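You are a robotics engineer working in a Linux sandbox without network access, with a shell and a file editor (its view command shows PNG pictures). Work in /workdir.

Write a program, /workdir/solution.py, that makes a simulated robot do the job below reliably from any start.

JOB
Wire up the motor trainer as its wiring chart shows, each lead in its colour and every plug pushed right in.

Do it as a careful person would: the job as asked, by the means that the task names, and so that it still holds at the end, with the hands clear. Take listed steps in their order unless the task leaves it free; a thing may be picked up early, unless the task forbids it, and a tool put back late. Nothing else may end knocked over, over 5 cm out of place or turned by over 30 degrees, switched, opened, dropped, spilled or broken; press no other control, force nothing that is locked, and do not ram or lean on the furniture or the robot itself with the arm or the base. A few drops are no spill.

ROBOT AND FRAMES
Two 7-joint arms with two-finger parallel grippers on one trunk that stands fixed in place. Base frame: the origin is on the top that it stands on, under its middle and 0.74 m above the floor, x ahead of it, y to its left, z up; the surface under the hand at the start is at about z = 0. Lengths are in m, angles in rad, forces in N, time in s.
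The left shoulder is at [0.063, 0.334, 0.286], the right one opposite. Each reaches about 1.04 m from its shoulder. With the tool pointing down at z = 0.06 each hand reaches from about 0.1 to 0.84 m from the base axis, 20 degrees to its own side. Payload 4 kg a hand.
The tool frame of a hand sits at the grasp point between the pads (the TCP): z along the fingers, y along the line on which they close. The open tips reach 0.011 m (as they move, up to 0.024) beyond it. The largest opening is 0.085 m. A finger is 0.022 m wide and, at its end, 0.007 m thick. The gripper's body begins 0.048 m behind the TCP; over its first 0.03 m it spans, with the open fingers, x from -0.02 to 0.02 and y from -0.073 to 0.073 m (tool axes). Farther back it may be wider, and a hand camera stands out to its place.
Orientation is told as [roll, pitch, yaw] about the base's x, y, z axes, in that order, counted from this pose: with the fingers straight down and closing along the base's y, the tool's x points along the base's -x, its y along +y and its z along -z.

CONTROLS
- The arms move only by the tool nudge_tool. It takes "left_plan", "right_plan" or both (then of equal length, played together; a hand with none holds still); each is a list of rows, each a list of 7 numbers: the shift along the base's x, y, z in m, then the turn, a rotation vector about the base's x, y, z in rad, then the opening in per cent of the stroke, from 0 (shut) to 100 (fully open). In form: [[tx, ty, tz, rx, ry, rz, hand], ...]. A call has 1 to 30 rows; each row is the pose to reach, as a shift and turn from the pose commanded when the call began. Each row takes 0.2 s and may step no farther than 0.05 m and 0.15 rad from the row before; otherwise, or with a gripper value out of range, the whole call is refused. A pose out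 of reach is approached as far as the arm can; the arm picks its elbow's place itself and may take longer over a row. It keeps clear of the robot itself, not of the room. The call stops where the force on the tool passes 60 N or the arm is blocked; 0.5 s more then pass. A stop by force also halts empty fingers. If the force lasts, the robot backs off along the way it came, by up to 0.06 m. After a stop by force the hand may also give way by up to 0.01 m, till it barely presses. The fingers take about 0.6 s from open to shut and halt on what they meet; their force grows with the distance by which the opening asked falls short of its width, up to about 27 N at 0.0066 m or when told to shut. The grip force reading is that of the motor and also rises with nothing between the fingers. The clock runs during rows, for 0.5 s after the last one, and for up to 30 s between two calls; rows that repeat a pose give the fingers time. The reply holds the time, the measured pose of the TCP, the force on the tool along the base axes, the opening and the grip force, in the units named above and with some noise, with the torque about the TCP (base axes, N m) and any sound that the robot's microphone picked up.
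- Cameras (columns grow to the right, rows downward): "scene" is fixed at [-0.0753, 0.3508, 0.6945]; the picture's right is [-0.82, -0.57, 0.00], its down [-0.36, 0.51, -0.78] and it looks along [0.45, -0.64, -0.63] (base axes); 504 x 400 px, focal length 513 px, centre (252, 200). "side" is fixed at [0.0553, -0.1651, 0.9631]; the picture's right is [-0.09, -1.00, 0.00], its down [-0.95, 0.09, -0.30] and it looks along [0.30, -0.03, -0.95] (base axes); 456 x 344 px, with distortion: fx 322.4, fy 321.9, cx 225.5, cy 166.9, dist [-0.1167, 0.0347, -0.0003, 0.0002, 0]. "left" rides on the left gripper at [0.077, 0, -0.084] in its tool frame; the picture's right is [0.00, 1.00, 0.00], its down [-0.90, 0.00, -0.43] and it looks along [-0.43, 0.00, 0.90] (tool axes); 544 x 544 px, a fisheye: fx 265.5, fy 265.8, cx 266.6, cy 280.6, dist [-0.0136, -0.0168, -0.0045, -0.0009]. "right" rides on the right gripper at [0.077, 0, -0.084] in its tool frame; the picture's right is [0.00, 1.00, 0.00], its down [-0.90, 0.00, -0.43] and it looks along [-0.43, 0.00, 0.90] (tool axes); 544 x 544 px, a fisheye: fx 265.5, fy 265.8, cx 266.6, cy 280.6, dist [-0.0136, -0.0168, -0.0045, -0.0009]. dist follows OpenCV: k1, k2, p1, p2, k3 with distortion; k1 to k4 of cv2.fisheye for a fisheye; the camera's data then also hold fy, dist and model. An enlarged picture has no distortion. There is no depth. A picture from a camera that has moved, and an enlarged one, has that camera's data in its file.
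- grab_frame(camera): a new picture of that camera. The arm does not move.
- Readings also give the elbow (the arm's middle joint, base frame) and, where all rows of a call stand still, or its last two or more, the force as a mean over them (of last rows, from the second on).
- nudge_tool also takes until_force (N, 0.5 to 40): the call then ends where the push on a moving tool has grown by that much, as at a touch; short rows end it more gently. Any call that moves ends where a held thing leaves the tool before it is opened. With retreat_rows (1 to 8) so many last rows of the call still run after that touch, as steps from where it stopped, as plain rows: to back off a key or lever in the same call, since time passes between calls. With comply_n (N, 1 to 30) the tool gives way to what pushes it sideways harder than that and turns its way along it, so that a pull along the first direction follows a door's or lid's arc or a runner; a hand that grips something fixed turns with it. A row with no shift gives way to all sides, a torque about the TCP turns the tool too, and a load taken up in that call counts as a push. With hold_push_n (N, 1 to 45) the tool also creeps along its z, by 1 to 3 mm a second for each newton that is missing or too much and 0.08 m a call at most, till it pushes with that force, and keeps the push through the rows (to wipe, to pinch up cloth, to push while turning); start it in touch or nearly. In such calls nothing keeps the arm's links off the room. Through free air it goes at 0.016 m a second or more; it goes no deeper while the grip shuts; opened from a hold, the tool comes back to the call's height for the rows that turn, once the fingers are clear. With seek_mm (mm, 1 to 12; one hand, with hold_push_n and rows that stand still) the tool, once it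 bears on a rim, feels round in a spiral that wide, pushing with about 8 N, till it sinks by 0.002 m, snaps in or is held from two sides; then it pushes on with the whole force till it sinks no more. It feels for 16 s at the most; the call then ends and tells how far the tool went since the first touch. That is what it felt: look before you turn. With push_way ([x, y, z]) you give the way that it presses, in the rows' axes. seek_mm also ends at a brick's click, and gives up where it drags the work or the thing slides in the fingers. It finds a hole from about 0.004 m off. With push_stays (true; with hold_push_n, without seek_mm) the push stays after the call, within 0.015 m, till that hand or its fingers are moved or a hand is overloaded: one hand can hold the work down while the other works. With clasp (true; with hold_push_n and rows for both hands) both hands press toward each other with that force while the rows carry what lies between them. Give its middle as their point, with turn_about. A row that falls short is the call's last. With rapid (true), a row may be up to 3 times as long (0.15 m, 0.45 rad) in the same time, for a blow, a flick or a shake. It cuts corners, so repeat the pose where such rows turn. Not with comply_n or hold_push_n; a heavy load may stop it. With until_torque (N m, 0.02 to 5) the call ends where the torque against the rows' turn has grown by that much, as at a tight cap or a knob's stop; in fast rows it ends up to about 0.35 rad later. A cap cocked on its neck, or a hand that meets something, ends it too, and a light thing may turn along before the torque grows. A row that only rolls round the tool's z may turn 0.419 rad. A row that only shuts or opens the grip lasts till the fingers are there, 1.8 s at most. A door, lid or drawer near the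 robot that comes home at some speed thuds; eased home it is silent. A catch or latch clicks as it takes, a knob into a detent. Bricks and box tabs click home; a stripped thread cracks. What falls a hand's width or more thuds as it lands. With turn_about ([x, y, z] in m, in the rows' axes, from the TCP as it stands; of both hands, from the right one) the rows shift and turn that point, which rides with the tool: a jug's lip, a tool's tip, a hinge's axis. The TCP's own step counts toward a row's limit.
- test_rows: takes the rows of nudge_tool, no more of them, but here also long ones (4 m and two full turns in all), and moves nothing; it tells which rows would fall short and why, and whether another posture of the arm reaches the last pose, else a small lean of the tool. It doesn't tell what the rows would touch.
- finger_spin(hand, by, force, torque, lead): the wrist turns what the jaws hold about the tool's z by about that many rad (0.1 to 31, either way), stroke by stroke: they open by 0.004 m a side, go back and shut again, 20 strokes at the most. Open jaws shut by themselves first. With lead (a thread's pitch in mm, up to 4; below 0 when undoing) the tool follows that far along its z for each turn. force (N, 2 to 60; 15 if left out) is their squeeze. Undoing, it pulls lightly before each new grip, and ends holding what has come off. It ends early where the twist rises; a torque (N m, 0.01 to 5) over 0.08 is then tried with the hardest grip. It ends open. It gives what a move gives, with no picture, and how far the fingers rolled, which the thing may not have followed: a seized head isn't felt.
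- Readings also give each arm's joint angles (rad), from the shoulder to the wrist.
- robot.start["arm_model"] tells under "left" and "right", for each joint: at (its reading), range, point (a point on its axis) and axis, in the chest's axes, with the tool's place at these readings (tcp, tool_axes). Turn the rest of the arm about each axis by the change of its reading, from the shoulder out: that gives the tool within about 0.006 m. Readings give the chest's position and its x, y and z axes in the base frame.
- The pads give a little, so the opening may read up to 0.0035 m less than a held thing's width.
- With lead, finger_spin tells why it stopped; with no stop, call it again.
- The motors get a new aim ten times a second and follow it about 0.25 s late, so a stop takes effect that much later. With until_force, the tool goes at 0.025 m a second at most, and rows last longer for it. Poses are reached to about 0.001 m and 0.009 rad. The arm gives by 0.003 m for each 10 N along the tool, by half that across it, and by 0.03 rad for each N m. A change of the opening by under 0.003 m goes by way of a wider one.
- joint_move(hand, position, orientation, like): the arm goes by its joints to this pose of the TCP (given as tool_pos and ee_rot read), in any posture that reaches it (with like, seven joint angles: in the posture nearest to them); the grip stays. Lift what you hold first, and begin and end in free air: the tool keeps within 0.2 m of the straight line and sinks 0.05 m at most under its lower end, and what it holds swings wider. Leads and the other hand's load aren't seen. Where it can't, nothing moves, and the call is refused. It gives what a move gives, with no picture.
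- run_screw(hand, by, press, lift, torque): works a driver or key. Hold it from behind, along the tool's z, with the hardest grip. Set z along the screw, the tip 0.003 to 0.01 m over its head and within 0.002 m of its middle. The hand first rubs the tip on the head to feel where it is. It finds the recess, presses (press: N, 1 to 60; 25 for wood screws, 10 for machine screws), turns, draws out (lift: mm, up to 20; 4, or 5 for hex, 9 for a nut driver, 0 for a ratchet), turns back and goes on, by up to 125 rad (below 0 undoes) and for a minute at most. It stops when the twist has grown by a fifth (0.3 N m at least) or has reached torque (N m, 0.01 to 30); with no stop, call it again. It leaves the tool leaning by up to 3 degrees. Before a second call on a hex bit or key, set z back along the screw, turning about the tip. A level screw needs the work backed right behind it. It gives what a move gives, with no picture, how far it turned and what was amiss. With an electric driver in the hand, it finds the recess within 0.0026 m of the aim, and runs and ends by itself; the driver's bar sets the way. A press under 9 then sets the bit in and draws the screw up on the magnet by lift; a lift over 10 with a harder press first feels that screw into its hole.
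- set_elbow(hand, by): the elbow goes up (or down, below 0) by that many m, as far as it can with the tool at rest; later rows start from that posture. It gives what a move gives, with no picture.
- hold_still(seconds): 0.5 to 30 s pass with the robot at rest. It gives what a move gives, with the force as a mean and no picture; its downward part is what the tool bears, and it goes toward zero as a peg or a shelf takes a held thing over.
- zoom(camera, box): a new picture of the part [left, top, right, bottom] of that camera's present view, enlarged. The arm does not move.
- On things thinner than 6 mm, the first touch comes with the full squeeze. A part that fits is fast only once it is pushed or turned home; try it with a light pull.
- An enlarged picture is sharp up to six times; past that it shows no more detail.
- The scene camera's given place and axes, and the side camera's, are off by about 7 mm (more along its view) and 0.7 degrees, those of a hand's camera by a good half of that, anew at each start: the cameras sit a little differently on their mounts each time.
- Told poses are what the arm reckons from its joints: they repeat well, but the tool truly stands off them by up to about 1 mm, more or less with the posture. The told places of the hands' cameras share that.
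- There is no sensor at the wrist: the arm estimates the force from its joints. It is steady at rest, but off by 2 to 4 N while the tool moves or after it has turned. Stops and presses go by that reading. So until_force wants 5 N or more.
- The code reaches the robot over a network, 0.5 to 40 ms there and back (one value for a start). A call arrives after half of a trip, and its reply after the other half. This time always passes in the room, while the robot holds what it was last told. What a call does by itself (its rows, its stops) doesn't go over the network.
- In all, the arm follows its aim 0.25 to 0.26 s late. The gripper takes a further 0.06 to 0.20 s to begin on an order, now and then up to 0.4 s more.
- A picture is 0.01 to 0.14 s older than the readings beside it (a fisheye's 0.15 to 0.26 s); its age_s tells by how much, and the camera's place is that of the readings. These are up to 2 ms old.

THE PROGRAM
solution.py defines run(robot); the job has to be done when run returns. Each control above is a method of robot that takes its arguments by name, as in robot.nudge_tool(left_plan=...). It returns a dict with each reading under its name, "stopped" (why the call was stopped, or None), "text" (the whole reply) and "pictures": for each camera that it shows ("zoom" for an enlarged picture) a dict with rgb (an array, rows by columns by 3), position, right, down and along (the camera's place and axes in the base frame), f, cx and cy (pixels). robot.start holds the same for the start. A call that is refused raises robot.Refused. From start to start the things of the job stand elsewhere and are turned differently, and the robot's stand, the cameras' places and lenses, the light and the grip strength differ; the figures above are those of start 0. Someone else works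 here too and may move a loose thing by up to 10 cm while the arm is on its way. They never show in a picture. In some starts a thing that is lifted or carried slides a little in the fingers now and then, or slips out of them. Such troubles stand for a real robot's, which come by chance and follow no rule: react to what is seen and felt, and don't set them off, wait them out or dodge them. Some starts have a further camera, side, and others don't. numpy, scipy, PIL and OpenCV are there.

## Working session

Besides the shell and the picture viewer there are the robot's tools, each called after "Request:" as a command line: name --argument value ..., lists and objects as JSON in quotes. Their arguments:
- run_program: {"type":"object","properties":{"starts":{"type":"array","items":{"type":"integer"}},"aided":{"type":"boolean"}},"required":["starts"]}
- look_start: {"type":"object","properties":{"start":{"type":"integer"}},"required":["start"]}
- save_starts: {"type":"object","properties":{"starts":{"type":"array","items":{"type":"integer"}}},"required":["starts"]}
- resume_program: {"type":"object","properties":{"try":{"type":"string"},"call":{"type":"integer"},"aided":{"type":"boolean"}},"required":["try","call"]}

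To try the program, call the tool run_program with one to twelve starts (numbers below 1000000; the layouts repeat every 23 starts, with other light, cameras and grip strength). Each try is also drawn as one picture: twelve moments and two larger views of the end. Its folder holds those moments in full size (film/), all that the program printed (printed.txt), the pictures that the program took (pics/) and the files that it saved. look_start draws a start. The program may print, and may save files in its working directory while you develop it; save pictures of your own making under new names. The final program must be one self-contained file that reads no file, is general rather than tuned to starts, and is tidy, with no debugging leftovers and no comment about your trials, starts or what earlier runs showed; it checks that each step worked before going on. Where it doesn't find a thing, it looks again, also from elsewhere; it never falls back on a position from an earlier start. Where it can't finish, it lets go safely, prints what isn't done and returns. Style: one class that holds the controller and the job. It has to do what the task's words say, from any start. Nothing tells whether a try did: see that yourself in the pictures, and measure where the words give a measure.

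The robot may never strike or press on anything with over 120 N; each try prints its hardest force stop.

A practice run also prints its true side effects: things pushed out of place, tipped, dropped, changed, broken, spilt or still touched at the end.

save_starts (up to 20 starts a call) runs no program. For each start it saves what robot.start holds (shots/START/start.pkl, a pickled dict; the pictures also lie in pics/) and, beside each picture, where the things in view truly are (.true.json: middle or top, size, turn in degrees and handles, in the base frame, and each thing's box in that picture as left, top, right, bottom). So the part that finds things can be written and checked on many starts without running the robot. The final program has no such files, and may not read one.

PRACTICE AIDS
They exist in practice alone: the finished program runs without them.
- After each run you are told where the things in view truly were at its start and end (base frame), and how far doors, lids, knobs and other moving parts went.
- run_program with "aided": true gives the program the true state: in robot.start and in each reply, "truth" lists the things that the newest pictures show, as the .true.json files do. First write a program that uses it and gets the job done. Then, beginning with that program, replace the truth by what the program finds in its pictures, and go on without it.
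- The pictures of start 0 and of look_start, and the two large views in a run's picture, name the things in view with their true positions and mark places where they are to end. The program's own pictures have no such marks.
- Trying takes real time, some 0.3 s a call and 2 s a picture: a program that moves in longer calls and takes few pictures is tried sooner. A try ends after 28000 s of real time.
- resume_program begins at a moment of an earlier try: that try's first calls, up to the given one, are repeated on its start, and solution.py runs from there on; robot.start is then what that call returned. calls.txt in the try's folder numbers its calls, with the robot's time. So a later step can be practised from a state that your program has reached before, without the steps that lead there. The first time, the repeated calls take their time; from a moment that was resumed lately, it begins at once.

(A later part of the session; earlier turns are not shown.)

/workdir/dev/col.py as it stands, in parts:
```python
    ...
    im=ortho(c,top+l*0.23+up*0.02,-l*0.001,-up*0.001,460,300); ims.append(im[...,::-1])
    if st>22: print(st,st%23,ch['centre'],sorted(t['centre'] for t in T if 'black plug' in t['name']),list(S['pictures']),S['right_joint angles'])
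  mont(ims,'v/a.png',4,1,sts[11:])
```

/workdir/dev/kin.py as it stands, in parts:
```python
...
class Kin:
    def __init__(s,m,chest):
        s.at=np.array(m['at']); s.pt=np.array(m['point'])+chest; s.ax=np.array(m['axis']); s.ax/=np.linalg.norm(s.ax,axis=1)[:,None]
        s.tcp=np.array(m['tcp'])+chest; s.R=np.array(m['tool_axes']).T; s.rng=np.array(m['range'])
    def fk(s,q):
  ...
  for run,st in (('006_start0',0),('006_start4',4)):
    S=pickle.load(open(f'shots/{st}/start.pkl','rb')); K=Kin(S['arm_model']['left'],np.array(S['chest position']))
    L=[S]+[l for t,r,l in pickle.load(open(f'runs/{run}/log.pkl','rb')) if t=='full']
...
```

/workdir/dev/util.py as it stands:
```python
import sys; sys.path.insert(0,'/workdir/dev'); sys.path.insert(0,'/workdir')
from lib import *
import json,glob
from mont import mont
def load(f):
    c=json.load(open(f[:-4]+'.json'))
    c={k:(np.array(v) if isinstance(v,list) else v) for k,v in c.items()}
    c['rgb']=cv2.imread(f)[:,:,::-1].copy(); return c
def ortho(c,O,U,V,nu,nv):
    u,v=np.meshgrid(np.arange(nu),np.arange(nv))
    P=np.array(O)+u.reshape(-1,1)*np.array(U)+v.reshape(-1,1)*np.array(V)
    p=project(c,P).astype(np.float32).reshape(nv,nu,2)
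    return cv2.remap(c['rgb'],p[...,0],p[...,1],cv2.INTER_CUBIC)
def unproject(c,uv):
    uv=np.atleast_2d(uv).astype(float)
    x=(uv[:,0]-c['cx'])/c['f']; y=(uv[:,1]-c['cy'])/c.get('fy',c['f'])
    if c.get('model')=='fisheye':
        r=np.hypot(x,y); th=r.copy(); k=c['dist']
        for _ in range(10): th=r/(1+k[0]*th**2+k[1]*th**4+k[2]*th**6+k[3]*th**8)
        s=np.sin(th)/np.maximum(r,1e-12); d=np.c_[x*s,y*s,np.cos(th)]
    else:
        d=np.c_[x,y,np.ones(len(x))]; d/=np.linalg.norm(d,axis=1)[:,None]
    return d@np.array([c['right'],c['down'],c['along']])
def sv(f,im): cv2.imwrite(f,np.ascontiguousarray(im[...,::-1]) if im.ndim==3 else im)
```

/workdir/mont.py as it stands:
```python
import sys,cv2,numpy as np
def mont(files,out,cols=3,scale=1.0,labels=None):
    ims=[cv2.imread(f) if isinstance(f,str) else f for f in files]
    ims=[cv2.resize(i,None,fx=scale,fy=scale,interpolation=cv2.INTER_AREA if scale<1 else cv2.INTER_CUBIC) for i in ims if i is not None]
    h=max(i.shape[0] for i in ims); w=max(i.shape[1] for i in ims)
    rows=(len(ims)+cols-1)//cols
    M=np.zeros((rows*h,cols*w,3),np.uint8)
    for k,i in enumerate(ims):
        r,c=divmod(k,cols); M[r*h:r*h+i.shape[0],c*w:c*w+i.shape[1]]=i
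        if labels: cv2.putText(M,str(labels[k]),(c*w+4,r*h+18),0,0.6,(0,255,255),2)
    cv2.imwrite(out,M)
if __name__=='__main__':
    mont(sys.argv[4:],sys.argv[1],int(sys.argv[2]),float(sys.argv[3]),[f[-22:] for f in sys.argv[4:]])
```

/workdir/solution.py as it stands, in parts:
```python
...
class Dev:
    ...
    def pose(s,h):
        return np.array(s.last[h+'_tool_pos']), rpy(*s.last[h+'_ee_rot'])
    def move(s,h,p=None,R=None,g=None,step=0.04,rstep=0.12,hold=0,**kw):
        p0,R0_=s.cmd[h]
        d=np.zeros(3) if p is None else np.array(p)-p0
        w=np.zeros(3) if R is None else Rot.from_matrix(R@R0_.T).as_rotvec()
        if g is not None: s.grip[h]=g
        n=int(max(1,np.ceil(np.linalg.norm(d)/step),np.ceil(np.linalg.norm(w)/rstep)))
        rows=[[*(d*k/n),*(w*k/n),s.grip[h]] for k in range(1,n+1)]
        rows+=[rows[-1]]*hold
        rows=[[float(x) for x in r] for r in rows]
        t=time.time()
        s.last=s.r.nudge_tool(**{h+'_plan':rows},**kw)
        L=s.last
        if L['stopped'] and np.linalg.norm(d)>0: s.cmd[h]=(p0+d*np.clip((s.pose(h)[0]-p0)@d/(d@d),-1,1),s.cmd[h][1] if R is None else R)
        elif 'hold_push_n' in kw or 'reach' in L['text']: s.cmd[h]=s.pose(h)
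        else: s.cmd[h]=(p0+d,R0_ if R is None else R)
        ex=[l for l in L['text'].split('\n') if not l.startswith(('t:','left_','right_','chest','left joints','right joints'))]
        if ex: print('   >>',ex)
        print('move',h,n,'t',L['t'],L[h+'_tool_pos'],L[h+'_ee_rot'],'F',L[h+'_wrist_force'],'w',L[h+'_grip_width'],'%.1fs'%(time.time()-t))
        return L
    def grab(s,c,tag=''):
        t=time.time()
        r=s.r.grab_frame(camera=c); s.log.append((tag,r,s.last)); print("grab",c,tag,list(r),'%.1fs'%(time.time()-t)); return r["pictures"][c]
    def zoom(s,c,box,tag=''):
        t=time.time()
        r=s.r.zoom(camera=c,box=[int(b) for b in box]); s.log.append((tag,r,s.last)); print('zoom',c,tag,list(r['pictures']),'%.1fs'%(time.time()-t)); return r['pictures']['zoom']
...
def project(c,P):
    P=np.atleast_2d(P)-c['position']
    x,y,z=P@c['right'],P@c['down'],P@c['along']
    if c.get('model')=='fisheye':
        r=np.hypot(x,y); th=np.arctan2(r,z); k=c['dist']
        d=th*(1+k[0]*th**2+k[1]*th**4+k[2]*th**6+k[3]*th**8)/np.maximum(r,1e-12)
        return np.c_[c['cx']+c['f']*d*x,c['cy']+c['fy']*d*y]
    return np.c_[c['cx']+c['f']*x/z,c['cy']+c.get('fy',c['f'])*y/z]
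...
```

```bash
cd /workdir; cat > dev/main.py <<'E'
"""Wire up the motor trainer: four leads, eight banana plugs, one row of sockets.

The hand cameras find the trainer, and its socket row calibrates them.  Each plug
is then found by its colour, picked from above, measured between the fingers,
lined up with its socket and pushed until it snaps home.
"""
import cv2
import numpy as np
from scipy.ndimage import map_coordinates
from scipy.optimize import least_squares
from scipy.spatial.transform import Rotation

# What the wiring chart asks for, inner leads first.
WIRING = {"red": ("12V", "V+"), "blue": ("B", "M1"), "black": ("0V", "GND"), "yellow": ("A", "M2")}

# The trainer's frame: origin on the bench under the middle of its front, x into it, y to its left.
SOCKETS = {"5V": 0.190, "12V": 0.155, "0V": 0.120, "V+": 0.065, "GND": 0.030,
           "A": -0.010, "B": -0.045, "M1": -0.100, "M2": -0.135, "T": -0.185}
SOCKET_HEIGHT = 0.036
SOCKET_RADIUS = 0.008
TRAINER_BOXES = [((0.0, -0.22, 0.0), (0.10, 0.22, 0.06)),        # case
                 ((0.05, -0.20, 0.0), (0.10, 0.20, 0.105)),      # motor and heat sink
                 ((0.11, -0.30, 0.0), (0.40, 0.30, 0.10)),       # the chart that leans behind it
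                 ((0.15, -0.30, 0.0), (0.40, 0.30, 0.18)),
                 ((0.19, -0.30, 0.0), (0.40, 0.30, 0.28))]

# A plug's frame: origin in the middle of its body, x toward the pin, z up.
PLUG_TIP, PLUG_FRONT, PLUG_END, PLUG_HALF = 0.029, 0.015, -0.025, 0.006
PLUG_PARTS = {  # cross-sections: place along x, half width, exponent of the superellipse
    "body": [(0.015, 0.0049, 2.8), (0.014, 0.0058, 2.8), (-0.015, 0.0058, 2.8), (-0.018, 0.0033, 2.0)],
    "tail": [(-0.018, 0.0033, 2.0), (-0.025, 0.0028, 2.0)],
    "pin": [(0.015, 0.00165, 2.0), (0.027, 0.0017, 2.0), (0.029, 0.0008, 2.0)],
    "cable": [(-0.0245, 0.0021, 2.0), (-0.035, 0.0021, 2.0)]}

STROKE = 0.085
FINGER_REACH = 0.024      # how far nearly shut fingertips stand beyond the tool point
FINGER_HALF_WIDTH = 0.011
FINGER_THICKNESS = 0.007
DOWN = np.diag([-1.0, 1.0, -1.0])
UP = np.array([0.0, 0.0, 1.0])
HANDS = ("left", "right")

SURVEY_HEIGHT = 0.22
LOOK_HEIGHT = 0.16
CARRY_HEIGHT = 0.058
STAND_OFF = 0.012


def turn(vector):
    return cv2.Rodrigues(np.asarray(vector, float))[0]


def turn_between(start, end):
    return Rotation.from_matrix(end @ start.T).as_rotvec()


def heading_frame(yaw, pitch=0.0):
    """Axes with x along a heading; a positive pitch dips x."""
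    return turn([0, 0, yaw]) @ turn([0, pitch, 0])


def yaw_of(frame):
    return np.arctan2(frame[1, 0], frame[0, 0])


def wrap(angle):
    return (angle + np.pi) % (2 * np.pi) - np.pi


def box_corners(low, high):
    return np.array([[x, y, z] for x in (low[0], high[0]) for y in (low[1], high[1]) for z in (low[2], high[2])])


def project(view, points):
    """Pixels of points in the base frame."""
    x, y, z = np.moveaxis((np.asarray(points) - view["position"]) @ view["axes"], -1, 0)
    if view["dist"] is None:
        scale = 1 / np.maximum(z, 1e-6)
    else:
        radius = np.maximum(np.hypot(x, y), 1e-9)
        angle = np.minimum(np.arctan2(radius, z), 1.4)
        scale = angle * np.polyval([*view["dist"][::-1], 1], angle ** 2) / radius
    return np.stack([view["cx"] + view["f"] * scale * x, view["cy"] + view["fy"] * scale * y], -1)


def sample(image, pixels):
    """An image's values at a two-dimensional array of pixels."""
    pixels = pixels.astype(np.float32)
    return cv2.remap(image, pixels[..., 0], pixels[..., 1], cv2.INTER_LINEAR)


def plane_grid(origin, row_axis, column_axis, rows, columns):
    return origin + rows[:, None, None] * row_axis + columns[None, :, None] * column_axis


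def hull_mask(shape, pixels):
    mask = np.zeros(shape[:2], np.uint8)
    cv2.fillConvexPoly(mask, cv2.convexHull(np.round(np.clip(pixels, -9999, 9999)).astype(np.int32)), 1)
    return mask


def colour_map(view, colour):
    """How much each pixel looks like a lead of that colour: about 0 on the bench, about 1 on the lead."""
    red, green, blue = np.moveaxis(np.log(view["rgb"] + 6.0) - np.log(view["bench"] + 6.0), -1, 0)
    if colour == "red":
        value = (red - green - 0.1) / 0.8
    elif colour == "yellow":
        value = (green - blue - 0.1 - 1.5 * np.maximum(red - green - 0.45, 0)) / 0.8
    elif colour == "blue":
        value = (blue - red - 0.1) / 0.5
    else:
        tint = np.maximum(np.maximum(red - green, green - blue), blue - red)
        value = (-(red + green + blue) / 3 - 0.25) / 0.6
        value = np.minimum(value, 1.2) * np.clip((0.55 - tint) / 0.2, 0, 1)
    return np.clip(value, 0, 1.2).astype(np.float32)


def plug_template(yaw, cell):
    """Weights that respond to a plug lying at that yaw in a map whose rows run along x."""
    reach = int(0.036 / cell)
    x, y = np.mgrid[-reach:reach + 1, -reach:reach + 1] * cell * 1000
    along, across = x * np.cos(yaw) + y * np.sin(yaw), np.abs(y * np.cos(yaw) - x * np.sin(yaw))
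    weights = np.zeros(x.shape, np.float32)
    for first, last, inner, outer, weight in ((-14, 14, 0, 4.5, 1.0), (-30, -16, 0, 2, 0.3), (-14, 14, 9, 12, -0.5),
                                              (18, 32, 0, 6, -0.4), (-28, -20, 6, 9, -0.2)):
        zone = (along >= first) & (along <= last) & (across >= inner) & (across <= outer)
        weights += zone * (weight / zone.sum())
    return weights


def plug_vertices(part):
    angle = np.arange(24) * np.pi / 12
    rings = []
    for place, half, power in PLUG_PARTS[part]:
        radius = half / (np.abs(np.cos(angle)) ** power + np.abs(np.sin(angle)) ** power) ** (1 / power)
        rings.append(np.c_[np.full(24, place), radius * np.cos(angle), radius * np.sin(angle)])
    return np.vstack(rings)


def plug_outline(view, centre, frame):
    """Points on a plug's silhouette (in its own frame), their outward normals in the picture, and which are metal."""
    vertices = {part: plug_vertices(part) for part in PLUG_PARTS}
    pixels = {part: project(view, centre + v @ frame.T).astype(np.float32) for part, v in vertices.items()}
    order = {part: cv2.convexHull(p, returnPoints=False).ravel() for part, p in pixels.items()}
    step = 0.0007 * view["f"] / np.linalg.norm(centre - view["position"])
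    points, normals, metal = [], [], []
    for part, covers in (("body", ("tail",)), ("tail", ("body", "cable")), ("pin", ("body",))):
        ring = np.r_[order[part], order[part][0]]
        polygon, solid = pixels[part][ring], vertices[part][ring]
        edges = np.diff(polygon, axis=0)
        lengths = np.maximum(np.linalg.norm(edges, axis=1), 1e-6)
        ends = np.cumsum(lengths)
        for distance in np.arange(step / 2, ends[-1], step / 2 if part == "pin" else step):
            k = np.searchsorted(ends, distance)
            share = 1 - (ends[k] - distance) / lengths[k]
            pixel = polygon[k] + share * edges[k]
            normal = np.array([edges[k, 1], -edges[k, 0]]) / lengths[k]
            normal *= np.sign(normal @ (pixel - polygon.mean(0)))
            outside = tuple(map(float, pixel + 0.4 * step * normal))
            if all(cv2.pointPolygonTest(pixels[c][order[c]], outside, False) < 0 for c in covers):
                points.append(solid[k] + share * (solid[k + 1] - solid[k]))
                normals.append(normal)
                metal.append(part == "pin")
    return np.array(points), np.array(normals), np.array(metal)


class Setback(Exception):
    """A step didn't work; the job looks again and goes on."""


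class TrainerWiring:
    def __init__(self, robot):
        self.robot = robot
        self.reading = start = robot.start
        self.aim = {hand: self.pose(hand) for hand in HANDS}
        self.opening = dict.fromkeys(HANDS, STROKE)
        self.heard = ""
        chest, chest_axes = np.array(start["chest position"]), np.array(start["chest axes"])
        self.arm, self.lens, self.mount = {}, {}, {}
        for hand in HANDS:
            model, picture = start["arm_model"][hand], start["pictures"][hand]
            self.arm[hand] = {
                "at": np.array(model["at"]), "range": np.array(model["range"]),
                "points": chest + np.array(model["point"]) @ chest_axes, "axes": np.array(model["axis"]) @ chest_axes,
                "tcp": chest + np.array(model["tcp"]) @ chest_axes, "tool": (np.array(model["tool_axes"]) @ chest_axes).T}
            position, tool = self.pose(hand)
            self.lens[hand] = picture
            self.mount[hand] = (tool.T @ (picture["position"] - position),
                                tool.T @ np.array([picture[k] for k in ("right", "down", "along")]).T)
        self.mount_error = {hand: np.zeros(6) for hand in HANDS}
        self.bench = {}              # the bench's colour in each camera
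        self.trainer = {}            # the trainer's origin and axes as each arm measures them
        self.wall = -np.inf
        self.hand = "left"           # the arm at work; the other one is parked
        self.seated = set()
        self.loose = {}              # colour: the plugs last seen lying
        self.failures = []

    # ------------------------------------------------------------------ motion

    def pose(self, hand):
        tool = Rotation.from_euler("xyz", self.reading[hand + "_ee_rot"]).as_matrix() @ DOWN
        return np.array(self.reading[hand + "_tool_pos"]), tool

    def joints(self, hand):
        return np.array(self.reading[hand + "_joint angles"])

    def take(self, reply):
        self.reading = reply
        self.heard += " ".join(line for line in reply["text"].splitlines() if line.startswith("heard"))

    @staticmethod
    def in_steps(pose, goals, length, angle):
        poses = []
        for position, tool in goals:
            shift, spin = position - pose[0], turn_between(pose[1], tool)
            count = int(np.ceil(max(np.linalg.norm(shift) / length, np.linalg.norm(spin) / angle, 1)))
            poses += [(pose[0] + shift * k / count, turn(spin * k / count) @ pose[1]) for k in range(1, count + 1)]
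            pose = (position, tool)
        return poses

    def move(self, *goals, speed=0.15, opening=None, settle=0, **options):
        """Take the working hand through some poses; tell whether it got to the last one."""
        hand = self.hand
        if opening is not None:
            self.opening[hand] = opening
        poses = self.in_steps(self.aim[hand], goals or [self.aim[hand]], 0.2 * speed, 0.12)
        poses += poses[-1:] * settle
        for first in range(0, len(poses), 24):
            origin, tool = self.aim[hand]
            part = poses[first:first + 24]
            rows = [[*map(float, p - origin), *map(float, turn_between(tool, t)), 100 * self.opening[hand] / STROKE]
                    for p, t in part]
            self.take(self.robot.nudge_tool(**{hand + "_plan": rows}, **options))
            if self.reading["stopped"] or "out of reach" in self.reading["text"]:
                self.aim[hand] = self.pose(hand)
                return False
            self.aim[hand] = part[-1]
        return True

    def must_move(self, *goals, **options):
        if not self.move(*goals, **options):
            raise Setback("the hand didn't get where it was sent")

    def shifted(self, shift):
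        position, tool = self.aim[self.hand]
        return position + shift, tool

    def travel(self, pose, joints):
        """Go through free air to a pose, in a chosen posture."""
        hand = self.hand
        angles = Rotation.from_matrix(pose[1] @ DOWN).as_euler("xyz")
        try:
            self.take(self.robot.joint_move(hand=hand, position=pose[0].tolist(), orientation=angles.tolist(),
                                            like=joints.tolist()))
        except self.robot.Refused as refusal:
            raise Setback(f"no way for the {hand} arm: {refusal}")
        if self.reading["stopped"] or np.linalg.norm(self.pose(hand)[0] - pose[0]) > 0.005:
            self.aim[hand] = self.pose(hand)
            raise Setback("the arm didn't get where it was sent")
        self.aim[hand] = pose

    def go_to(self, *poses):
        """Travel to the first pose in a posture from which the others can be reached as well."""
        cost, joints = self.best_posture(self.hand, poses)
        if joints is None:
            raise Setback("a pose is out of reach")
        self.travel(poses[0], joints)

    def rise(self, height):
        self.move(self.shifted(UP * max(height - self.aim[self.hand][0][2], 0)))

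    def rest_pose(self, hand):
        """High in front of the arm's own shoulder."""
        shoulder = self.arm[hand]["points"][1]
        return np.array([shoulder[0] + 0.28, shoulder[1], 0.45]), heading_frame(0.5) @ DOWN

    def park(self):
        self.rise(0.32)
        self.go_to(self.rest_pose(self.hand))

    def use(self, hand):
        """Make this the working hand."""
        if hand == self.hand:
            return
        self.park()
        other, self.hand = self.hand, hand
        if hand not in self.trainer:
            self.trainer[hand] = self.trainer[other]
            self.calibrate()

    # -------------------------------------------------------------- kinematics

    def forward(self, hand, joints):
        """The tool's pose, and a point on each joint's axis with that axis."""
        arm = self.arm[hand]
        spin, shift, points, axes = np.eye(3), np.zeros(3), [], []
        for point, axis, angle in zip(arm["points"], arm["axes"], joints - arm["at"]):
            points.append(spin @ point + shift)
            axes.append(spin @ axis)
            spin = spin @ turn(axis * angle)
            shift = points[-1] - spin @ point
        return spin @ arm["tcp"] + shift, spin @ arm["tool"], np.array(points), np.array(axes)

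    def follow(self, hand, joints, pose, rounds=2):
        """Reach a nearby pose with the least joint motion, as the arm itself does."""
        for _ in range(rounds):
            position, tool, points, axes = self.forward(hand, joints)
            error = np.r_[pose[0] - position, cv2.Rodrigues(pose[1] @ tool.T)[0].ravel()]
            jacobian = np.r_[np.cross(axes, position - points).T, axes.T]
            joints = joints + jacobian.T @ np.linalg.solve(jacobian @ jacobian.T + 1e-4 * np.eye(6), error)
        return joints, jacobian, np.linalg.norm(error[:3])

    def postures(self, hand, pose):
        """Joint angles for a pose, with the elbow swung to various places."""
        joints = self.joints(hand)
        for step in self.in_steps(self.forward(hand, joints)[:2], [pose], 0.03, 0.2):
            joints = self.follow(hand, joints, step)[0]
        joints, jacobian, miss = self.follow(hand, joints, pose, 5)
        if miss > 0.002:
            return []
        found, first_way = [joints], np.linalg.svd(jacobian)[2][-1]
        for way in (first_way, -first_way):
            swung = joints
            for _ in range(9):
                swung, jacobian, _ = self.follow(hand, swung + 0.3 * way, pose, 3)
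                idle = np.linalg.svd(jacobian)[2][-1]
                way = idle * np.sign(idle @ way)
                found.append(swung)
        return [wrap(joints) for joints in found]

    def skeleton(self, hand, joints):
        position, _, points, _ = self.forward(hand, joints)
        corners = [points[1], points[3], points[5], position]
        return np.vstack([np.linspace(a, b, 6) for a, b in zip(corners, corners[1:])])

    def posture_cost(self, hand, joints, other_arm):
        """Zero for an easy posture, more near joint limits, singularities and obstacles; infinite if barred."""
        limits = self.arm[hand]["range"]
        margins = np.minimum(joints - limits[:, 0], limits[:, 1] - joints)
        body = self.skeleton(hand, joints)
        elbow, links = body[5], body[3:13]
        rooms = [(margins.min(), 0.04, 0.3), (joints[3], 0.3, 0.8), (abs(joints[5]), 0.1, 0.4),
                 (abs(joints[1]), -0.3, 0.3), (elbow[2], 0.42, 0.6),
                 (np.hypot(links[:, 0], links[:, 1]).min(), 0.11, 0.16),
                 (elbow[1] - max(self.wall, self.arm["right"]["points"][1, 1] - 0.12), 0.09, 0.14),
                 (np.linalg.norm(body[:, None] - other_arm, axis=2).min(), 0.13, 0.2)]
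        if any(room <= least for room, least, _ in rooms):
            return np.inf
        return sum(max((easy - room) / (easy - least), 0) ** 2 for room, least, easy in rooms)

    def path_cost(self, hand, joints, poses, other_arm, limit=np.inf):
        """The worst posture met while the tool goes through these poses."""
        worst = self.posture_cost(hand, joints, other_arm)
        for step in self.in_steps(poses[0], poses[1:], 0.05, 0.3):
            if worst >= limit:
                return np.inf
            joints, _, miss = self.follow(hand, joints, step)
            worst = max(worst, self.posture_cost(hand, joints, other_arm) if miss < 0.02 else np.inf)
        return worst

    def idle_arm(self, hand):
        """Where the other arm is, or will be parked, while this one works."""
        other = HANDS[hand == "left"]
        if other != self.hand:
            return self.skeleton(other, self.joints(other))
        shoulder, tool = self.arm[other]["points"][1], self.rest_pose(other)[0]
        return np.vstack([np.linspace(shoulder, shoulder + 0.42 * UP, 6), np.linspace(tool, tool + 0.3 * UP, 6)])

    def best_posture(self, hand, poses):
        """The cost and the joint angles of the best posture in which to begin a path."""
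        now, other_arm, best = self.joints(hand), self.idle_arm(hand), (np.inf, None)
        for joints in self.postures(hand, poses[0]):
            swing = 0.08 * np.linalg.norm(joints - now)
            cost = swing + self.path_cost(hand, joints, poses, other_arm, best[0] - swing)
            if cost < best[0] and all(self.gap(self.forward(hand, between)[:2], self.opening[hand]) > 0.005
                                      for between in np.linspace(now, joints, 9)[1:-1]):
                best = cost, joints
        return best

    def gap(self, pose, opening):
        """The least distance from the hand to the trainer, its seated plugs, the chart and the wall."""
        half = opening / 2
        balls = [(0, 0, -0.09, 0.042), (0, 0, -0.15, 0.048), (0, 0, -0.22, 0.055), (0, 0, -0.31, 0.07),
                 (0.085, 0, -0.095, 0.028), (0.04, 0, -0.18, 0.045)]
        for side in (-1, 1):
            balls.append((0, side * (0.044 + 0.2 * half), -0.06, 0.022))
            for x in (-1, 1):
                balls += [(x * 0.007, side * (half + 0.004), 0.018, 0.004), (x * 0.005, side * (half + 0.008), 0.002, 0.007),
                          (x * 0.005, side * (half + 0.009), -0.012, 0.008), (x * 0.005, side * (half + 0.016), -0.034, 0.015)]
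        balls = np.array(balls)
        centres, radii = pose[0] + balls[:, :3] @ pose[1].T, balls[:, 3]
        gaps = [centres[:, 1] - self.wall]
        if self.trainer:
            local = self.in_trainer(centres)
            for low, high in TRAINER_BOXES + [self.seated_box(name) for name in self.seated]:
                gaps.append(np.linalg.norm(local - np.clip(local, low, high), axis=1))
        return (np.min(gaps, axis=0) - radii).min()

    # ------------------------------------------------------------- the trainer

    def at(self, x, y, z):
        """A point of the trainer's frame in the base frame."""
        origin, axes = self.trainer[self.hand]
        return origin + axes @ (x, y, z)

    def in_trainer(self, points):
        origin, axes = self.trainer[self.hand]
        return (points - origin) @ axes

    def facing(self, yaw=0.0, pitch=0.0):
        return self.trainer[self.hand][1] @ heading_frame(yaw, pitch)

    def socket(self, name):
        return self.at(0, SOCKETS[name], SOCKET_HEIGHT)

    @staticmethod
    def seated_box(name):
        return ((PLUG_END - PLUG_FRONT, SOCKETS[name] - PLUG_HALF, SOCKET_HEIGHT - PLUG_HALF),
                (0.0, SOCKETS[name] + PLUG_HALF, SOCKET_HEIGHT + PLUG_HALF))

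    # ---------------------------------------------------------------- pictures

    @staticmethod
    def corrected(view, error):
        return {**view, "position": view["position"] + view["axes"] @ error[:3], "axes": view["axes"] @ turn(error[3:])}

    def as_view(self, picture):
        hand = self.hand
        view = {"rgb": picture["rgb"].astype(np.float32), "position": np.array(picture["position"]),
                "axes": np.array([picture[k] for k in ("right", "down", "along")]).T,
                "f": picture["f"], "fy": picture.get("fy", picture["f"]), "cx": picture["cx"], "cy": picture["cy"],
                "dist": picture.get("dist"), "bench": self.bench.get(hand)}
        view = self.corrected(view, self.mount_error[hand])
        view["hidden"] = self.fingers_in(view)
        return view

    def fingers_in(self, view):
        """A mask of the pixels that the gripper covers, or that lie outside the lens's circle."""
        position, tool = self.pose(self.hand)
        half = self.reading[self.hand + "_grip_width"] / 2
        reach = FINGER_REACH + 0.001 - 0.013 * (2 * half / STROKE) ** 2
        shape = view["rgb"].shape
        mask = cv2.dilate(cv2.morphologyEx((view["rgb"].max(2) < 6).astype(np.uint8), cv2.MORPH_OPEN, np.ones((9, 9))),
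                          np.ones((9, 9))) * (view["dist"] is not None)
        boxes = [((-0.03, -0.08, -0.07), (0.02, 0.08, -0.046))]
        for side in (-1, 1):
            boxes += [((-0.012, side * (half - 0.0007), reach - 0.04), (0.012, side * (half + 0.009), reach)),
                      ((-0.014, side * (half + 0.004), reach - 0.04), (0.014, side * (half + 0.018), reach - 0.008)),
                      ((-0.02, side * (half + 0.001), -0.06), (0.02, side * 0.08, reach - 0.036))]
        for low, high in boxes:
            mask |= hull_mask(shape, project(view, position + box_corners(low, high) @ tool.T))
        return mask

    def look(self):
        return self.as_view(self.robot.grab_frame(camera=self.hand)["pictures"][self.hand])

    def look_closely(self, points):
        """An enlarged picture that holds these points."""
        hand, lens = self.hand, self.lens[self.hand]
        position, tool = self.pose(hand)
        wide = {**lens, "position": position + tool @ self.mount[hand][0], "axes": tool @ self.mount[hand][1]}
        pixels = project(self.corrected(wide, self.mount_error[hand]), points)
        middle, half = (pixels.min(0) + pixels.max(0)) / 2, max(np.ptp(pixels, axis=0).max() / 2 + 4, 30)
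        size = np.array(lens["rgb"].shape[1::-1])
        middle = np.clip(middle, half, size - half)
        box = [int(v) for v in (*np.maximum(middle - half, 0), *np.minimum(middle + half, size))]
        return self.as_view(self.robot.zoom(camera=hand, box=box)["pictures"]["zoom"])

    def note_bench(self, view):
        """Take the bench's colour from the part of it under the camera."""
        spread = np.linspace(-0.09, 0.09, 40)
        pixels = project(view, plane_grid(view["position"] * (1, 1, 0), *np.eye(3)[:2], spread, spread))
        view["bench"] = self.bench[self.hand] = np.median(sample(view["rgb"], pixels).reshape(-1, 3), axis=0)

    def find_wall(self):
        """The bench's right-hand edge, where its blue ends."""
        view = self.look()
        self.note_bench(view)
        x, y, _ = view["position"]
        offsets = -np.arange(0, 0.45, 0.002)
        pixels = project(view, plane_grid(np.array([x, y, 0]), *np.eye(3)[:2], np.linspace(-0.05, 0.2, 60), offsets))
        strip = np.log(sample(view["rgb"], pixels) + 6)
        blueness = np.median(strip[..., 2] - strip[..., 0], axis=0)
        drop = np.convolve(blueness, np.r_[-np.ones(10), np.ones(10)] / 10, "valid")
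        if drop.max() > 0.06:
            self.wall = y + offsets[drop.argmax() + 10]

    def find_trainer(self):
        """Look for the row of ten dark discs, from one place after another."""
        xs, ys = np.arange(0.2, 0.66, 0.002), np.arange(-0.6, 0.4, 0.002)
        grid = plane_grid(SOCKET_HEIGHT * UP, *np.eye(3)[:2], xs, ys)
        ring = [np.array([0, np.cos(a), np.sin(a)]) for a in np.arange(8) * np.pi / 4]
        for x, y in ((0.30, -0.04), (0.36, -0.12), (0.26, 0.04), (0.42, -0.04)):
            self.go_to((np.array([x, y, 0.26]), heading_frame(0, -0.35) @ DOWN))
            self.move(opening=STROKE, settle=1)
            view = self.look()
            self.note_bench(view)
            grey = np.log(view["rgb"].mean(2) + 6)
            around = np.min([sample(grey, project(view, grid + 0.0125 * way)) for way in ring], axis=0)
            within = np.max([sample(grey, project(view, grid + 0.004 * way)) for way in ring], axis=0)
            discs = cv2.dilate(np.clip(around - within, 0, 0.4), np.ones((2, 3)))
            best = (0, None, None)
            for yaw in np.arange(-0.3, 0.301, 0.01):
                score = np.mean([np.roll(discs, (round(s * np.sin(yaw) / 0.002), -round(s * np.cos(yaw) / 0.002)), (0, 1))
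                                 for s in SOCKETS.values()], axis=0)
                if score.max() > best[0]:
                    best = score.max(), grid.reshape(-1, 3)[score.argmax()], yaw
            if best[0] > 0.15:
                self.trainer[self.hand] = best[1] * (1, 1, 0), heading_frame(best[2])
                return
        raise Setback("the trainer's sockets weren't seen")

    def find_disc(self, view, guess, search):
        """The middle of a socket's disc in the trainer's front, and the share of its rim that is seen."""
        cell, (_, side, up) = 0.0002, self.facing().T
        reach, radius = int((SOCKET_RADIUS + search + 0.003) / cell), SOCKET_RADIUS / cell
        spread = np.arange(-reach, reach + 1) * cell
        pixels = project(view, plane_grid(guess, up, side, spread, spread))
        if pixels.min() < 0 or pixels.max() > len(view["rgb"]) - 1:
            return guess, 0.0
        grey = cv2.GaussianBlur(sample(view["rgb"].mean(2), pixels), (0, 0), 1.5)
        hidden = sample(view["hidden"], pixels)
        angle = np.arange(48) * np.pi / 24
        ways = np.c_[np.sin(angle), np.cos(angle)]
        level, free = np.log(grey + 6), int(search / cell)

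        def window(offset):
            row, column = np.round(reach - free + offset).astype(int)
            return level[row:row + 2 * free + 1, column:column + 2 * free + 1]

        score = sum(np.clip(window(way * (radius + 7)) - window(way * (radius - 7)), 0, 0.4) for way in ways)
        middle = np.array(np.unravel_index(cv2.GaussianBlur(score, (0, 0), 3).argmax(), score.shape)) + reach - free
        radii = radius + np.arange(-9, 9.1, 0.25)
        spokes = np.moveaxis(middle + ways[:, None] * radii[:, None], -1, 0)
        profile = map_coordinates(grey, spokes, order=1)
        dark, light = profile[:, :4].mean(1), profile[:, -4:].mean(1)
        rim = radii[0] + 0.25 * np.clip((light[:, None] - profile) / np.maximum(light - dark, 1)[:, None], 0, 1).sum(1)
        good = (light > 1.4 * dark + 2) & ~map_coordinates(hidden, spokes, order=0).any(1)
        design, fit = np.c_[ways, np.ones(48)], np.zeros(3)
        for tolerance in (6, 3, 2):
            used = good & (np.abs(rim - radius - design @ fit) < tolerance)
            fit = np.linalg.solve(design[used].T @ design[used] + np.diag([0.01, 0.01, 2]),
                                  design[used].T @ (rim[used] - radius))
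        rise, across = (middle + fit[:2] - reach) * cell
        return guess + rise * up + across * side, used.mean()

    def calibrate(self):
        """Fit the trainer's place and the camera's seat on the hand to views of the sockets."""
        hand = self.hand
        middle = 0.06 if hand == "left" else -0.08
        self.go_to(self.survey_pose(middle))
        self.move(opening=STROKE, settle=1)
        views = [self.look()]
        self.note_bench(views[0])
        for x, y, yaw, pitch in ((-0.06, 0.04, 0.0, -0.35), (-0.05, -0.04, 0.7, -0.15), (-0.045, 0.0, -0.35, -0.1)):
            pose = self.at(x, middle + y, 0.135), self.facing(yaw, pitch) @ DOWN
            cost, joints = self.best_posture(hand, [pose])
            if joints is not None:
                self.travel(pose, joints)
                self.move(settle=1)
                views.append(self.look())
        origin, axes = self.trainer[hand]
        values = np.r_[np.zeros(6), origin, yaw_of(axes)]
        for search in (0.008, 0.004):
            sights = []
            for view in views:
                seen_as = self.corrected(view, values[:6])
                for name, offset in SOCKETS.items():
                    point, share = self.find_disc(seen_as, self.socket(name), search)
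                    if share > 0.75:
                        sights.append((view, offset, project(seen_as, point)))
            if len(sights) < 10:
                del self.trainer[hand]
                raise Setback("too few sockets were seen to calibrate the camera")

            def misfit(v):
                frame = heading_frame(v[9])
                errors = [project(self.corrected(view, v[:6]), v[6:9] + frame @ (0, offset, SOCKET_HEIGHT)) - pixel
                          for view, offset, pixel in sights]
                return np.r_[np.ravel(errors) / 0.4, v[:3] / 0.004, v[3:6] / 0.007, v[8] / 0.0004]

            values = least_squares(misfit, values, loss="soft_l1", f_scale=2, x_scale=0.01).x
            self.trainer[hand] = values[6:9], heading_frame(values[9])
        self.mount_error[hand] = values[:6]

    # ------------------------------------------------------------ seeing plugs

    def find_plugs(self, view, colour, xs, ys, count):
        """The best matches for lying plugs in a part of the bench (trainer's frame): score, centre, axes."""
        forward, side, _ = self.facing().T
        grid = plane_grid(self.at(0, 0, PLUG_HALF), forward, side, xs, ys)
        cell = xs[1] - xs[0]
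        covered = view["hidden"].copy()
        for low, high in TRAINER_BOXES[:1] + [self.seated_box(name) for name in self.seated]:
            corners = np.array([self.at(*c) for c in box_corners(np.subtract(low, 0.001), np.add(high, 0.001))])
            if low[0] < 0:
                covered |= hull_mask(covered.shape, project(view, corners))
        like = sample(np.minimum(colour_map(view, colour), 1) * (1 - covered), project(view, grid))
        like[xs > 0] = 0
        bulk = cv2.getStructuringElement(cv2.MORPH_ELLIPSE, (int(0.03 / cell),) * 2)
        like -= cv2.morphologyEx(like, cv2.MORPH_OPEN, bulk)
        yaws = np.arange(48) * np.pi / 24
        best, best_yaw = np.zeros_like(like), np.zeros_like(like)
        for yaw in yaws:
            score = cv2.filter2D(like, -1, plug_template(yaw, cell), borderType=cv2.BORDER_CONSTANT)
            best_yaw[score > best] = yaw
            best = np.maximum(best, score)
        plugs = []
        while len(plugs) < count and best.max() > 0.55:
            k = np.unravel_index(best.argmax(), best.shape)
            plugs.append((float(best[k]), grid[k], self.facing(wrap(float(best_yaw[k])))))
            local = (grid - grid[k]) @ plugs[-1][2]
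            best[(np.abs(local[..., 0]) < 0.03) & (np.abs(local[..., 1]) < 0.009)] = 0
        return plugs

    def fit_plug(self, views, colour, centre, frame, spread, shift=0.0):
        """Fit a plug's silhouette to pictures.  Gives its centre, its axes and the share of its outline that fits.

        spread: how well the given pose is known, along its x, y and z and in pitch and yaw.
        """
        maps = [(cv2.GaussianBlur(colour_map(view, colour), (0, 0), 1.2),
                 cv2.GaussianBlur(np.log(view["rgb"] + 6), (0, 0), 1.2)) for view in views]

        def placed(v):
            return centre + frame @ v[:3], frame @ heading_frame(v[4], v[3])

        values = np.array([shift, 0, 0, 0, 0])
        for search in (0.003, 0.002, 0.0012, 0.0007, 0.0005):
            slopes, errors, total = [], [], 0
            middle, axes = placed(values)
            for view, (like, level) in zip(views, maps):
                scale = view["f"] / ((middle - view["position"]) @ view["axes"][:, 2])
                points, normals, metal = plug_outline(view, middle, axes)
                pixels = project(view, middle + points @ axes.T)
                offsets = np.linspace(-search, search, 41)
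                lines = pixels[:, None] + normals[:, None] * offsets[:, None] * scale
                half_step = normals[:, None] * max(0.00022 * scale, 1.5)
                step = sample(like, lines - half_step) - sample(like, lines + half_step)
                change = np.abs(sample(level, lines - half_step) - sample(level, lines + half_step)).mean(2)
                step[metal] = 2 * change[metal] * (sample(like, lines - half_step)[metal] < 0.5)
                step *= 1 - 0.4 * (offsets / search) ** 2
                ends = np.stack([pixels, pixels + normals * 0.0005 * scale], 1)
                seen = sample(1 - view["hidden"], ends).min(1) > 0
                seen &= ~metal | (search < 0.0015)
                found = seen & (step.max(1) > np.where(metal, 0.12, 0.18))
                total += (seen & ~metal).sum()
                moved = [project(view, m + points @ a.T) - pixels for m, a in map(placed, values + 1e-5 * np.eye(5))]
                slopes.append(np.einsum("kni,ni->nk", np.array(moved), normals)[found] / (1e-5 * scale))
                errors.append(np.c_[offsets[step.argmax(1)], metal][found])
            slopes, (errors, metal) = np.vstack(slopes), np.vstack(errors).T
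            change = np.zeros(5)
            for _ in range(5):
                weights = 1 / (1 + ((errors - slopes @ change) / (0.3 * search)) ** 2) ** 2 / 0.0004 ** 2
                prior = 1 / np.square(spread)
                change = np.linalg.solve((slopes.T * weights) @ slopes + np.diag(prior),
                                         (slopes.T * weights) @ errors - prior * values)
            values = values + change
        fitting = (np.abs(errors - slopes @ change) < 0.0004) & (metal == 0)
        return *placed(values), fitting.sum() / max(total, 1)

    def survey_pose(self, y, x=-0.08):
        return self.at(x, y, SURVEY_HEIGHT), self.facing() @ DOWN

    def open_sockets(self, colour):
        return [name for name in WIRING[colour] if name not in self.seated]

    def survey(self, colour):
        """Find where a lead's free plugs lie, from above its last place first and then from elsewhere."""
        wanted = len(self.open_sockets(colour))
        places = [self.in_trainer(centre)[1] for _, centre, _ in self.loose.get(colour, [])]
        y = np.clip(np.mean(places + [SOCKETS[name] for name in WIRING[colour]]), -0.16, 0.16)
        best = []
        for x, y in ((-0.08, y), (-0.05, y - 0.08), (-0.12, y + 0.08), (-0.08, -y)):
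            pose = self.survey_pose(np.clip(y, -0.2, 0.2), x)
            joints = self.best_posture(self.hand, [pose])[1]
            if joints is None:
                continue
            self.travel(pose, joints)
            self.move(settle=1)
            view = self.look()
            self.note_bench(view)
            plugs = self.find_plugs(view, colour, np.arange(-0.38, 0.02, 0.001), np.arange(-0.42, 0.42, 0.001), wanted)
            best = max(best, plugs, key=lambda found: sum(score for score, _, _ in found))
            if len(best) == wanted and best[-1][0] > 0.85:
                break
        self.loose[colour] = best
        if not best:
            raise Setback(f"no {colour} plug was seen")

    # ---------------------------------------------------------------- planning

    def grasp_pose(self, centre, frame, place, tip_height, lean):
        """The tool's pose with the fingertips beside a plug, at a place along it and a height above the bench."""
        level = heading_frame(yaw_of(frame))
        tool = level @ turn([0, lean, 0]) @ DOWN
        point = centre + level[:, 0] * place
        point[2] = self.at(0, 0, tip_height + FINGER_HALF_WIDTH * abs(np.sin(lean)))[2]
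        point += tool[:, 2] * (point[2] - centre[2]) / np.cos(lean) - UP * 0
        point[2] = self.at(0, 0, tip_height + FINGER_HALF_WIDTH * abs(np.sin(lean)))[2]
        return point - tool[:, 2] * FINGER_REACH, tool

    @staticmethod
    def holding(grip, centre, frame):
        """The tool's pose that puts a held plug (its centre and axes in the tool's frame) at a pose."""
        tool = frame @ grip[1].T
        return centre - tool @ grip[0], tool

    def carry_path(self, grip, centre, frame, name, long_way):
        """From the bench, over the other leads, to just before a socket."""
        x, y, _ = self.in_trainer(centre)
        start = np.array([min(x, -0.05), y, CARRY_HEIGHT])
        end = np.array([-PLUG_TIP - STAND_OFF, SOCKETS[name], CARRY_HEIGHT])
        yaw = wrap(yaw_of(frame) - yaw_of(self.facing()))
        yaw -= 2 * np.pi * np.sign(yaw) * long_way
        path = [self.holding(grip, centre + 0.015 * UP, frame)]
        path += [self.holding(grip, self.at(*(start + (end - start) * k)), self.facing(yaw * (1 - k)))
                 for k in np.linspace(0, 1, 4)]
        return path + [self.holding(grip, self.at(*end[:2], SOCKET_HEIGHT), self.facing())]

    def look_pose(self, grasp):
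        """Above a grasp, with the camera nearly over the plug where there is room for that."""
        position, tool = grasp
        for ahead in (0.04, 0.0):
            pose = (position - ahead * tool[:, 0]) * (1, 1, 0) + LOOK_HEIGHT * UP, tool
            if self.gap(pose, 0.03) > 0.02:
                break
        return pose

    def plan(self, colour):
        """Choose the plug, the socket, the arm and its posture for a lead's next step."""
        plugs, names = self.loose[colour], self.open_sockets(colour)
        pairs = []
        for index, (_, centre, frame) in enumerate(plugs):
            for name in names:
                cost = 5 * np.linalg.norm(centre - self.socket(name))
                if len(plugs) == 2:
                    other = plugs[1 - index]
                    on_left = (centre - other[1]) @ (frame[:, 1] + other[2][:, 1]) > 0
                    cost += 2.0 * (on_left != (SOCKETS[name] == max(SOCKETS[n] for n in names)))
                pairs.append((cost, centre, frame, name))
        options = []
        for cost, centre, frame, name in pairs:
            for hand in HANDS:
                tried = sum(h == hand and np.linalg.norm(c - centre) < 0.02 for h, c in self.failures)
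                for lean in (0.0, -0.2, 0.15):
                    for long_way in (False, True):
                        extra = 0.5 * (hand != self.hand) + 4 * abs(lean) + 3 * long_way + 1.5 * tried
                        options.append((cost + extra, centre, frame, name, hand, lean, long_way))
        best = None
        for cost, centre, frame, name, hand, lean, long_way in sorted(options, key=lambda option: option[0]):
            if best and cost >= best["cost"]:
                break
            grasp = self.grasp_pose(centre, frame, -0.004, 0.002, lean)
            grip = grasp[1].T @ (centre - grasp[0]), grasp[1].T @ frame
            path = [self.look_pose(grasp), grasp] + self.carry_path(grip, centre, frame, name, long_way)
            path.append(self.holding(grip, self.socket(name) - self.facing()[:, 0] * 0.005, self.facing()))
            effort, joints = self.best_posture(hand, path)
            cost += effort + 5 * (self.gap(grasp, 0.022) < 0.002)
            if joints is not None and (not best or cost < best["cost"]):
                best = {"cost": cost, "colour": colour, "centre": centre, "frame": frame, "socket": name,
                        "hand": hand, "lean": lean, "long_way": long_way, "path": path}
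        if not best:
            raise Setback(f"neither arm reaches the {colour} plug")
        return best

    def choose_grasp(self, view, centre, frame, lean):
        """Where along a plug to hold it, how wide and how low, and from where the fingers slide in."""
        cell = 0.0005
        along, across = np.arange(-0.065, 0.065, cell), np.arange(-0.035, 0.0351, cell)
        level = heading_frame(yaw_of(frame))
        grid = plane_grid(centre, level[:, 0], level[:, 1], along, across)
        own = np.zeros_like(view["hidden"])
        for part in PLUG_PARTS:
            own |= hull_mask(own.shape, project(view, centre + plug_vertices(part) @ frame.T))
        own = cv2.dilate(sample(own, project(view, grid)), np.ones((6, 6)))
        leads = {colour: sample(colour_map(view, colour), project(view, grid)) > 0.65 for colour in WIRING}
        clutter = np.any(list(leads.values()), axis=0) & (own == 0) & (np.abs(across) > 0.005)
        clutter = cv2.morphologyEx(clutter.astype(np.uint8), cv2.MORPH_OPEN, np.ones((3, 3)))
        thick = cv2.morphologyEx(clutter, cv2.MORPH_OPEN, cv2.getStructuringElement(cv2.MORPH_ELLIPSE, (16, 16)))
        weight = (clutter + 3.0 * thick) * (cell * 1000) ** 2

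        def under_fingers(place, opening, margin=0.0015):
            return weight[np.ix_(np.abs(along - place) < FINGER_HALF_WIDTH + margin,
                                 np.abs(across) < opening / 2 + FINGER_THICKNESS + margin)].sum()

        best = None
        for opening in (0.022, 0.018):
            for place in (-0.004, -0.001, -0.007, -0.010):
                for slide in (0.0, *np.arange(0.006, 0.05, 0.004), *-np.arange(0.006, 0.04, 0.004)):
                    cost = (under_fingers(place + slide, opening) + 0.05 * under_fingers(place, opening)
                            + 600 * abs(place + 0.004) + 1000 * (0.022 - opening)
                            + (4 + abs(slide) * (200 if slide > 0 else 500)) * (slide != 0))
                    if best and cost >= best["cost"]:
                        continue
                    if all(self.gap(self.grasp_pose(centre, frame, s, 0.002, lean), opening) > 0.002
                           for s in (place, place + slide)):
                        best = {"cost": cost, "place": place, "opening": opening, "slide": slide}
        if not best:
            raise Setback("there is no room for the fingers at the plug")
        crowded = max(under_fingers(best["place"] + s, best["opening"]) for s in (0, best["slide"])) > 2
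        best["tip_height"] = 0.0042 if crowded else 0.002
        best["clutter"] = clutter
        return best

    # ---------------------------------------------------------------- handling

    def pick(self, plan):
        """Take a plug from the bench.  Gives its centre and axes in the tool's frame."""
        colour, centre, lean = plan["colour"], plan["centre"], plan["lean"]
        self.go_to(*plan["path"])
        self.move(opening=0.022, settle=2)
        high = self.look_closely(centre + box_corners((-0.055, -0.055, 0), (0.055, 0.055, 0)))
        x, y, _ = self.in_trainer(centre)
        spread = np.arange(-0.06, 0.06, 0.001)
        found = self.find_plugs(high, colour, x + spread, y + spread, 2)
        if not found:
            raise Setback(f"the {colour} plug isn't where it was seen")
        _, centre, frame = min(found, key=lambda plug: np.linalg.norm(plug[1] - centre))
        if np.linalg.norm(centre - plan["centre"]) > 0.02 or frame[:, 0] @ plan["frame"][:, 0] < 0.9:
            raise Setback(f"the {colour} plug lies otherwise than it was seen")
        lying = (0.01, 0.01, 0.001, 0.05, 0.2)
        centre, frame, share = self.fit_plug([high], colour, centre, frame, lying)
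        if share < 0.35:
            raise Setback(f"what was seen is no {colour} plug")
        choice = self.choose_grasp(high, centre, frame, lean)

        def fingers_at(place, height):
            return self.grasp_pose(centre, frame, place, height, lean)

        landing = choice["place"] + choice["slide"]
        position, tool = fingers_at(landing, choice["tip_height"])
        self.must_move((position + 0.09 * UP, tool), (position + 0.045 * UP, tool), opening=choice["opening"], settle=2)
        low = self.look_closely(centre + box_corners((-0.034, -0.012, 0), (0.034, 0.012, 0)) @ frame.T)
        if self.fit_plug([low], colour, centre, frame, (0.001, 0.001, 0.002, 0.05, 0.05))[2] < 0.3:
            raise Setback(f"the {colour} plug has moved")
        centre, frame, share = self.fit_plug([high, low], colour, centre, frame, (0.01, 0.01, 0.002, 0.1, 0.2))
        height = choice["tip_height"] + max(self.in_trainer(centre)[2] - PLUG_HALF - choice["tip_height"], 0)
        position, tool = fingers_at(landing, height)
        self.must_move((position + 0.04 * UP, tool))
        if not self.move((position, tool), speed=0.025, until_force=6):
            if self.pose(self.hand)[0][2] > position[2] + 0.003:
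                raise Setback("the fingers met something beside the plug")
        if choice["slide"]:
            self.must_move(fingers_at(choice["place"], height), speed=0.025, until_force=8)
        self.move(opening=0.0, settle=1)
        if abs(self.reading[self.hand + "_grip_width"] - 2 * PLUG_HALF) > 0.0015:
            raise Setback(f"the fingers don't hold the {colour} plug alone")
        position, tool = self.pose(self.hand)
        along, _, depth = tool.T @ (centre - position)
        axis = tool.T @ frame[:, 0]
        return np.array([along, 0, depth]), DOWN @ turn([0, np.arctan2(axis[2], -axis[0]), 0])

    def measure_grip(self, view, colour, grip):
        """The held plug's pose in the tool's frame, as a picture shows it."""
        position, tool = self.pose(self.hand)
        centre, frame = position + tool @ grip[0], tool @ grip[1]
        spread = (0.005, 0.0015, 0.0015, 0.08, 0.015)
        best = self.fit_plug([view], colour, centre, frame, spread)
        if best[2] < 0.7:
            others = [self.fit_plug([view], colour, centre, frame, spread, s) for s in (-0.005, 0.005, -0.01, 0.01)]
            best = max([best] + others, key=lambda fit: fit[2])
        if best[2] < 0.35:
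            raise Setback(f"the {colour} plug isn't seen between the fingers")
        return tool.T @ (best[0] - position), tool.T @ best[1]

    def line_up(self, colour, name, grip):
        """Measure the held plug and its socket until the pin stands square before the hole."""
        square = self.facing()
        hole = self.socket(name)
        for _ in range(3):
            self.must_move(self.holding(grip, hole - square[:, 0] * (PLUG_TIP + STAND_OFF), square), speed=0.05, settle=2)
            view = self.look_closely(hole + box_corners((-0.075, -0.012, -0.004), (0.004, 0.012, 0.012)) @ square.T)
            before, grip = grip, self.measure_grip(view, colour, grip)
            seen, share = self.find_disc(view, self.socket(name), 0.004)
            if share > 0.35:
                hole = seen
            if np.linalg.norm(turn_between(before[1], grip[1])) < 0.06 and np.linalg.norm(before[0] - grip[0]) < 0.004:
                break
        return hole, grip

    def depth(self, grip, hole):
        """How far the held plug's pin is in."""
        position, tool = self.pose(self.hand)
        return (position + tool @ (grip[0] + grip[1][:, 0] * PLUG_TIP) - hole) @ self.facing()[:, 0]

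    def insert(self, colour, name, grip):
        square, full = self.facing(), PLUG_TIP - PLUG_FRONT
        way = square[:, 0]
        for _ in range(3):
            hole, grip = self.line_up(colour, name, grip)
            self.must_move(self.holding(grip, hole - way * (PLUG_TIP + 0.004), square), speed=0.05, settle=1)
            self.heard = ""
            self.move(self.shifted(way * (0.004 + full + 0.007)), speed=0.015, until_force=16)
            if "snap" not in self.heard:
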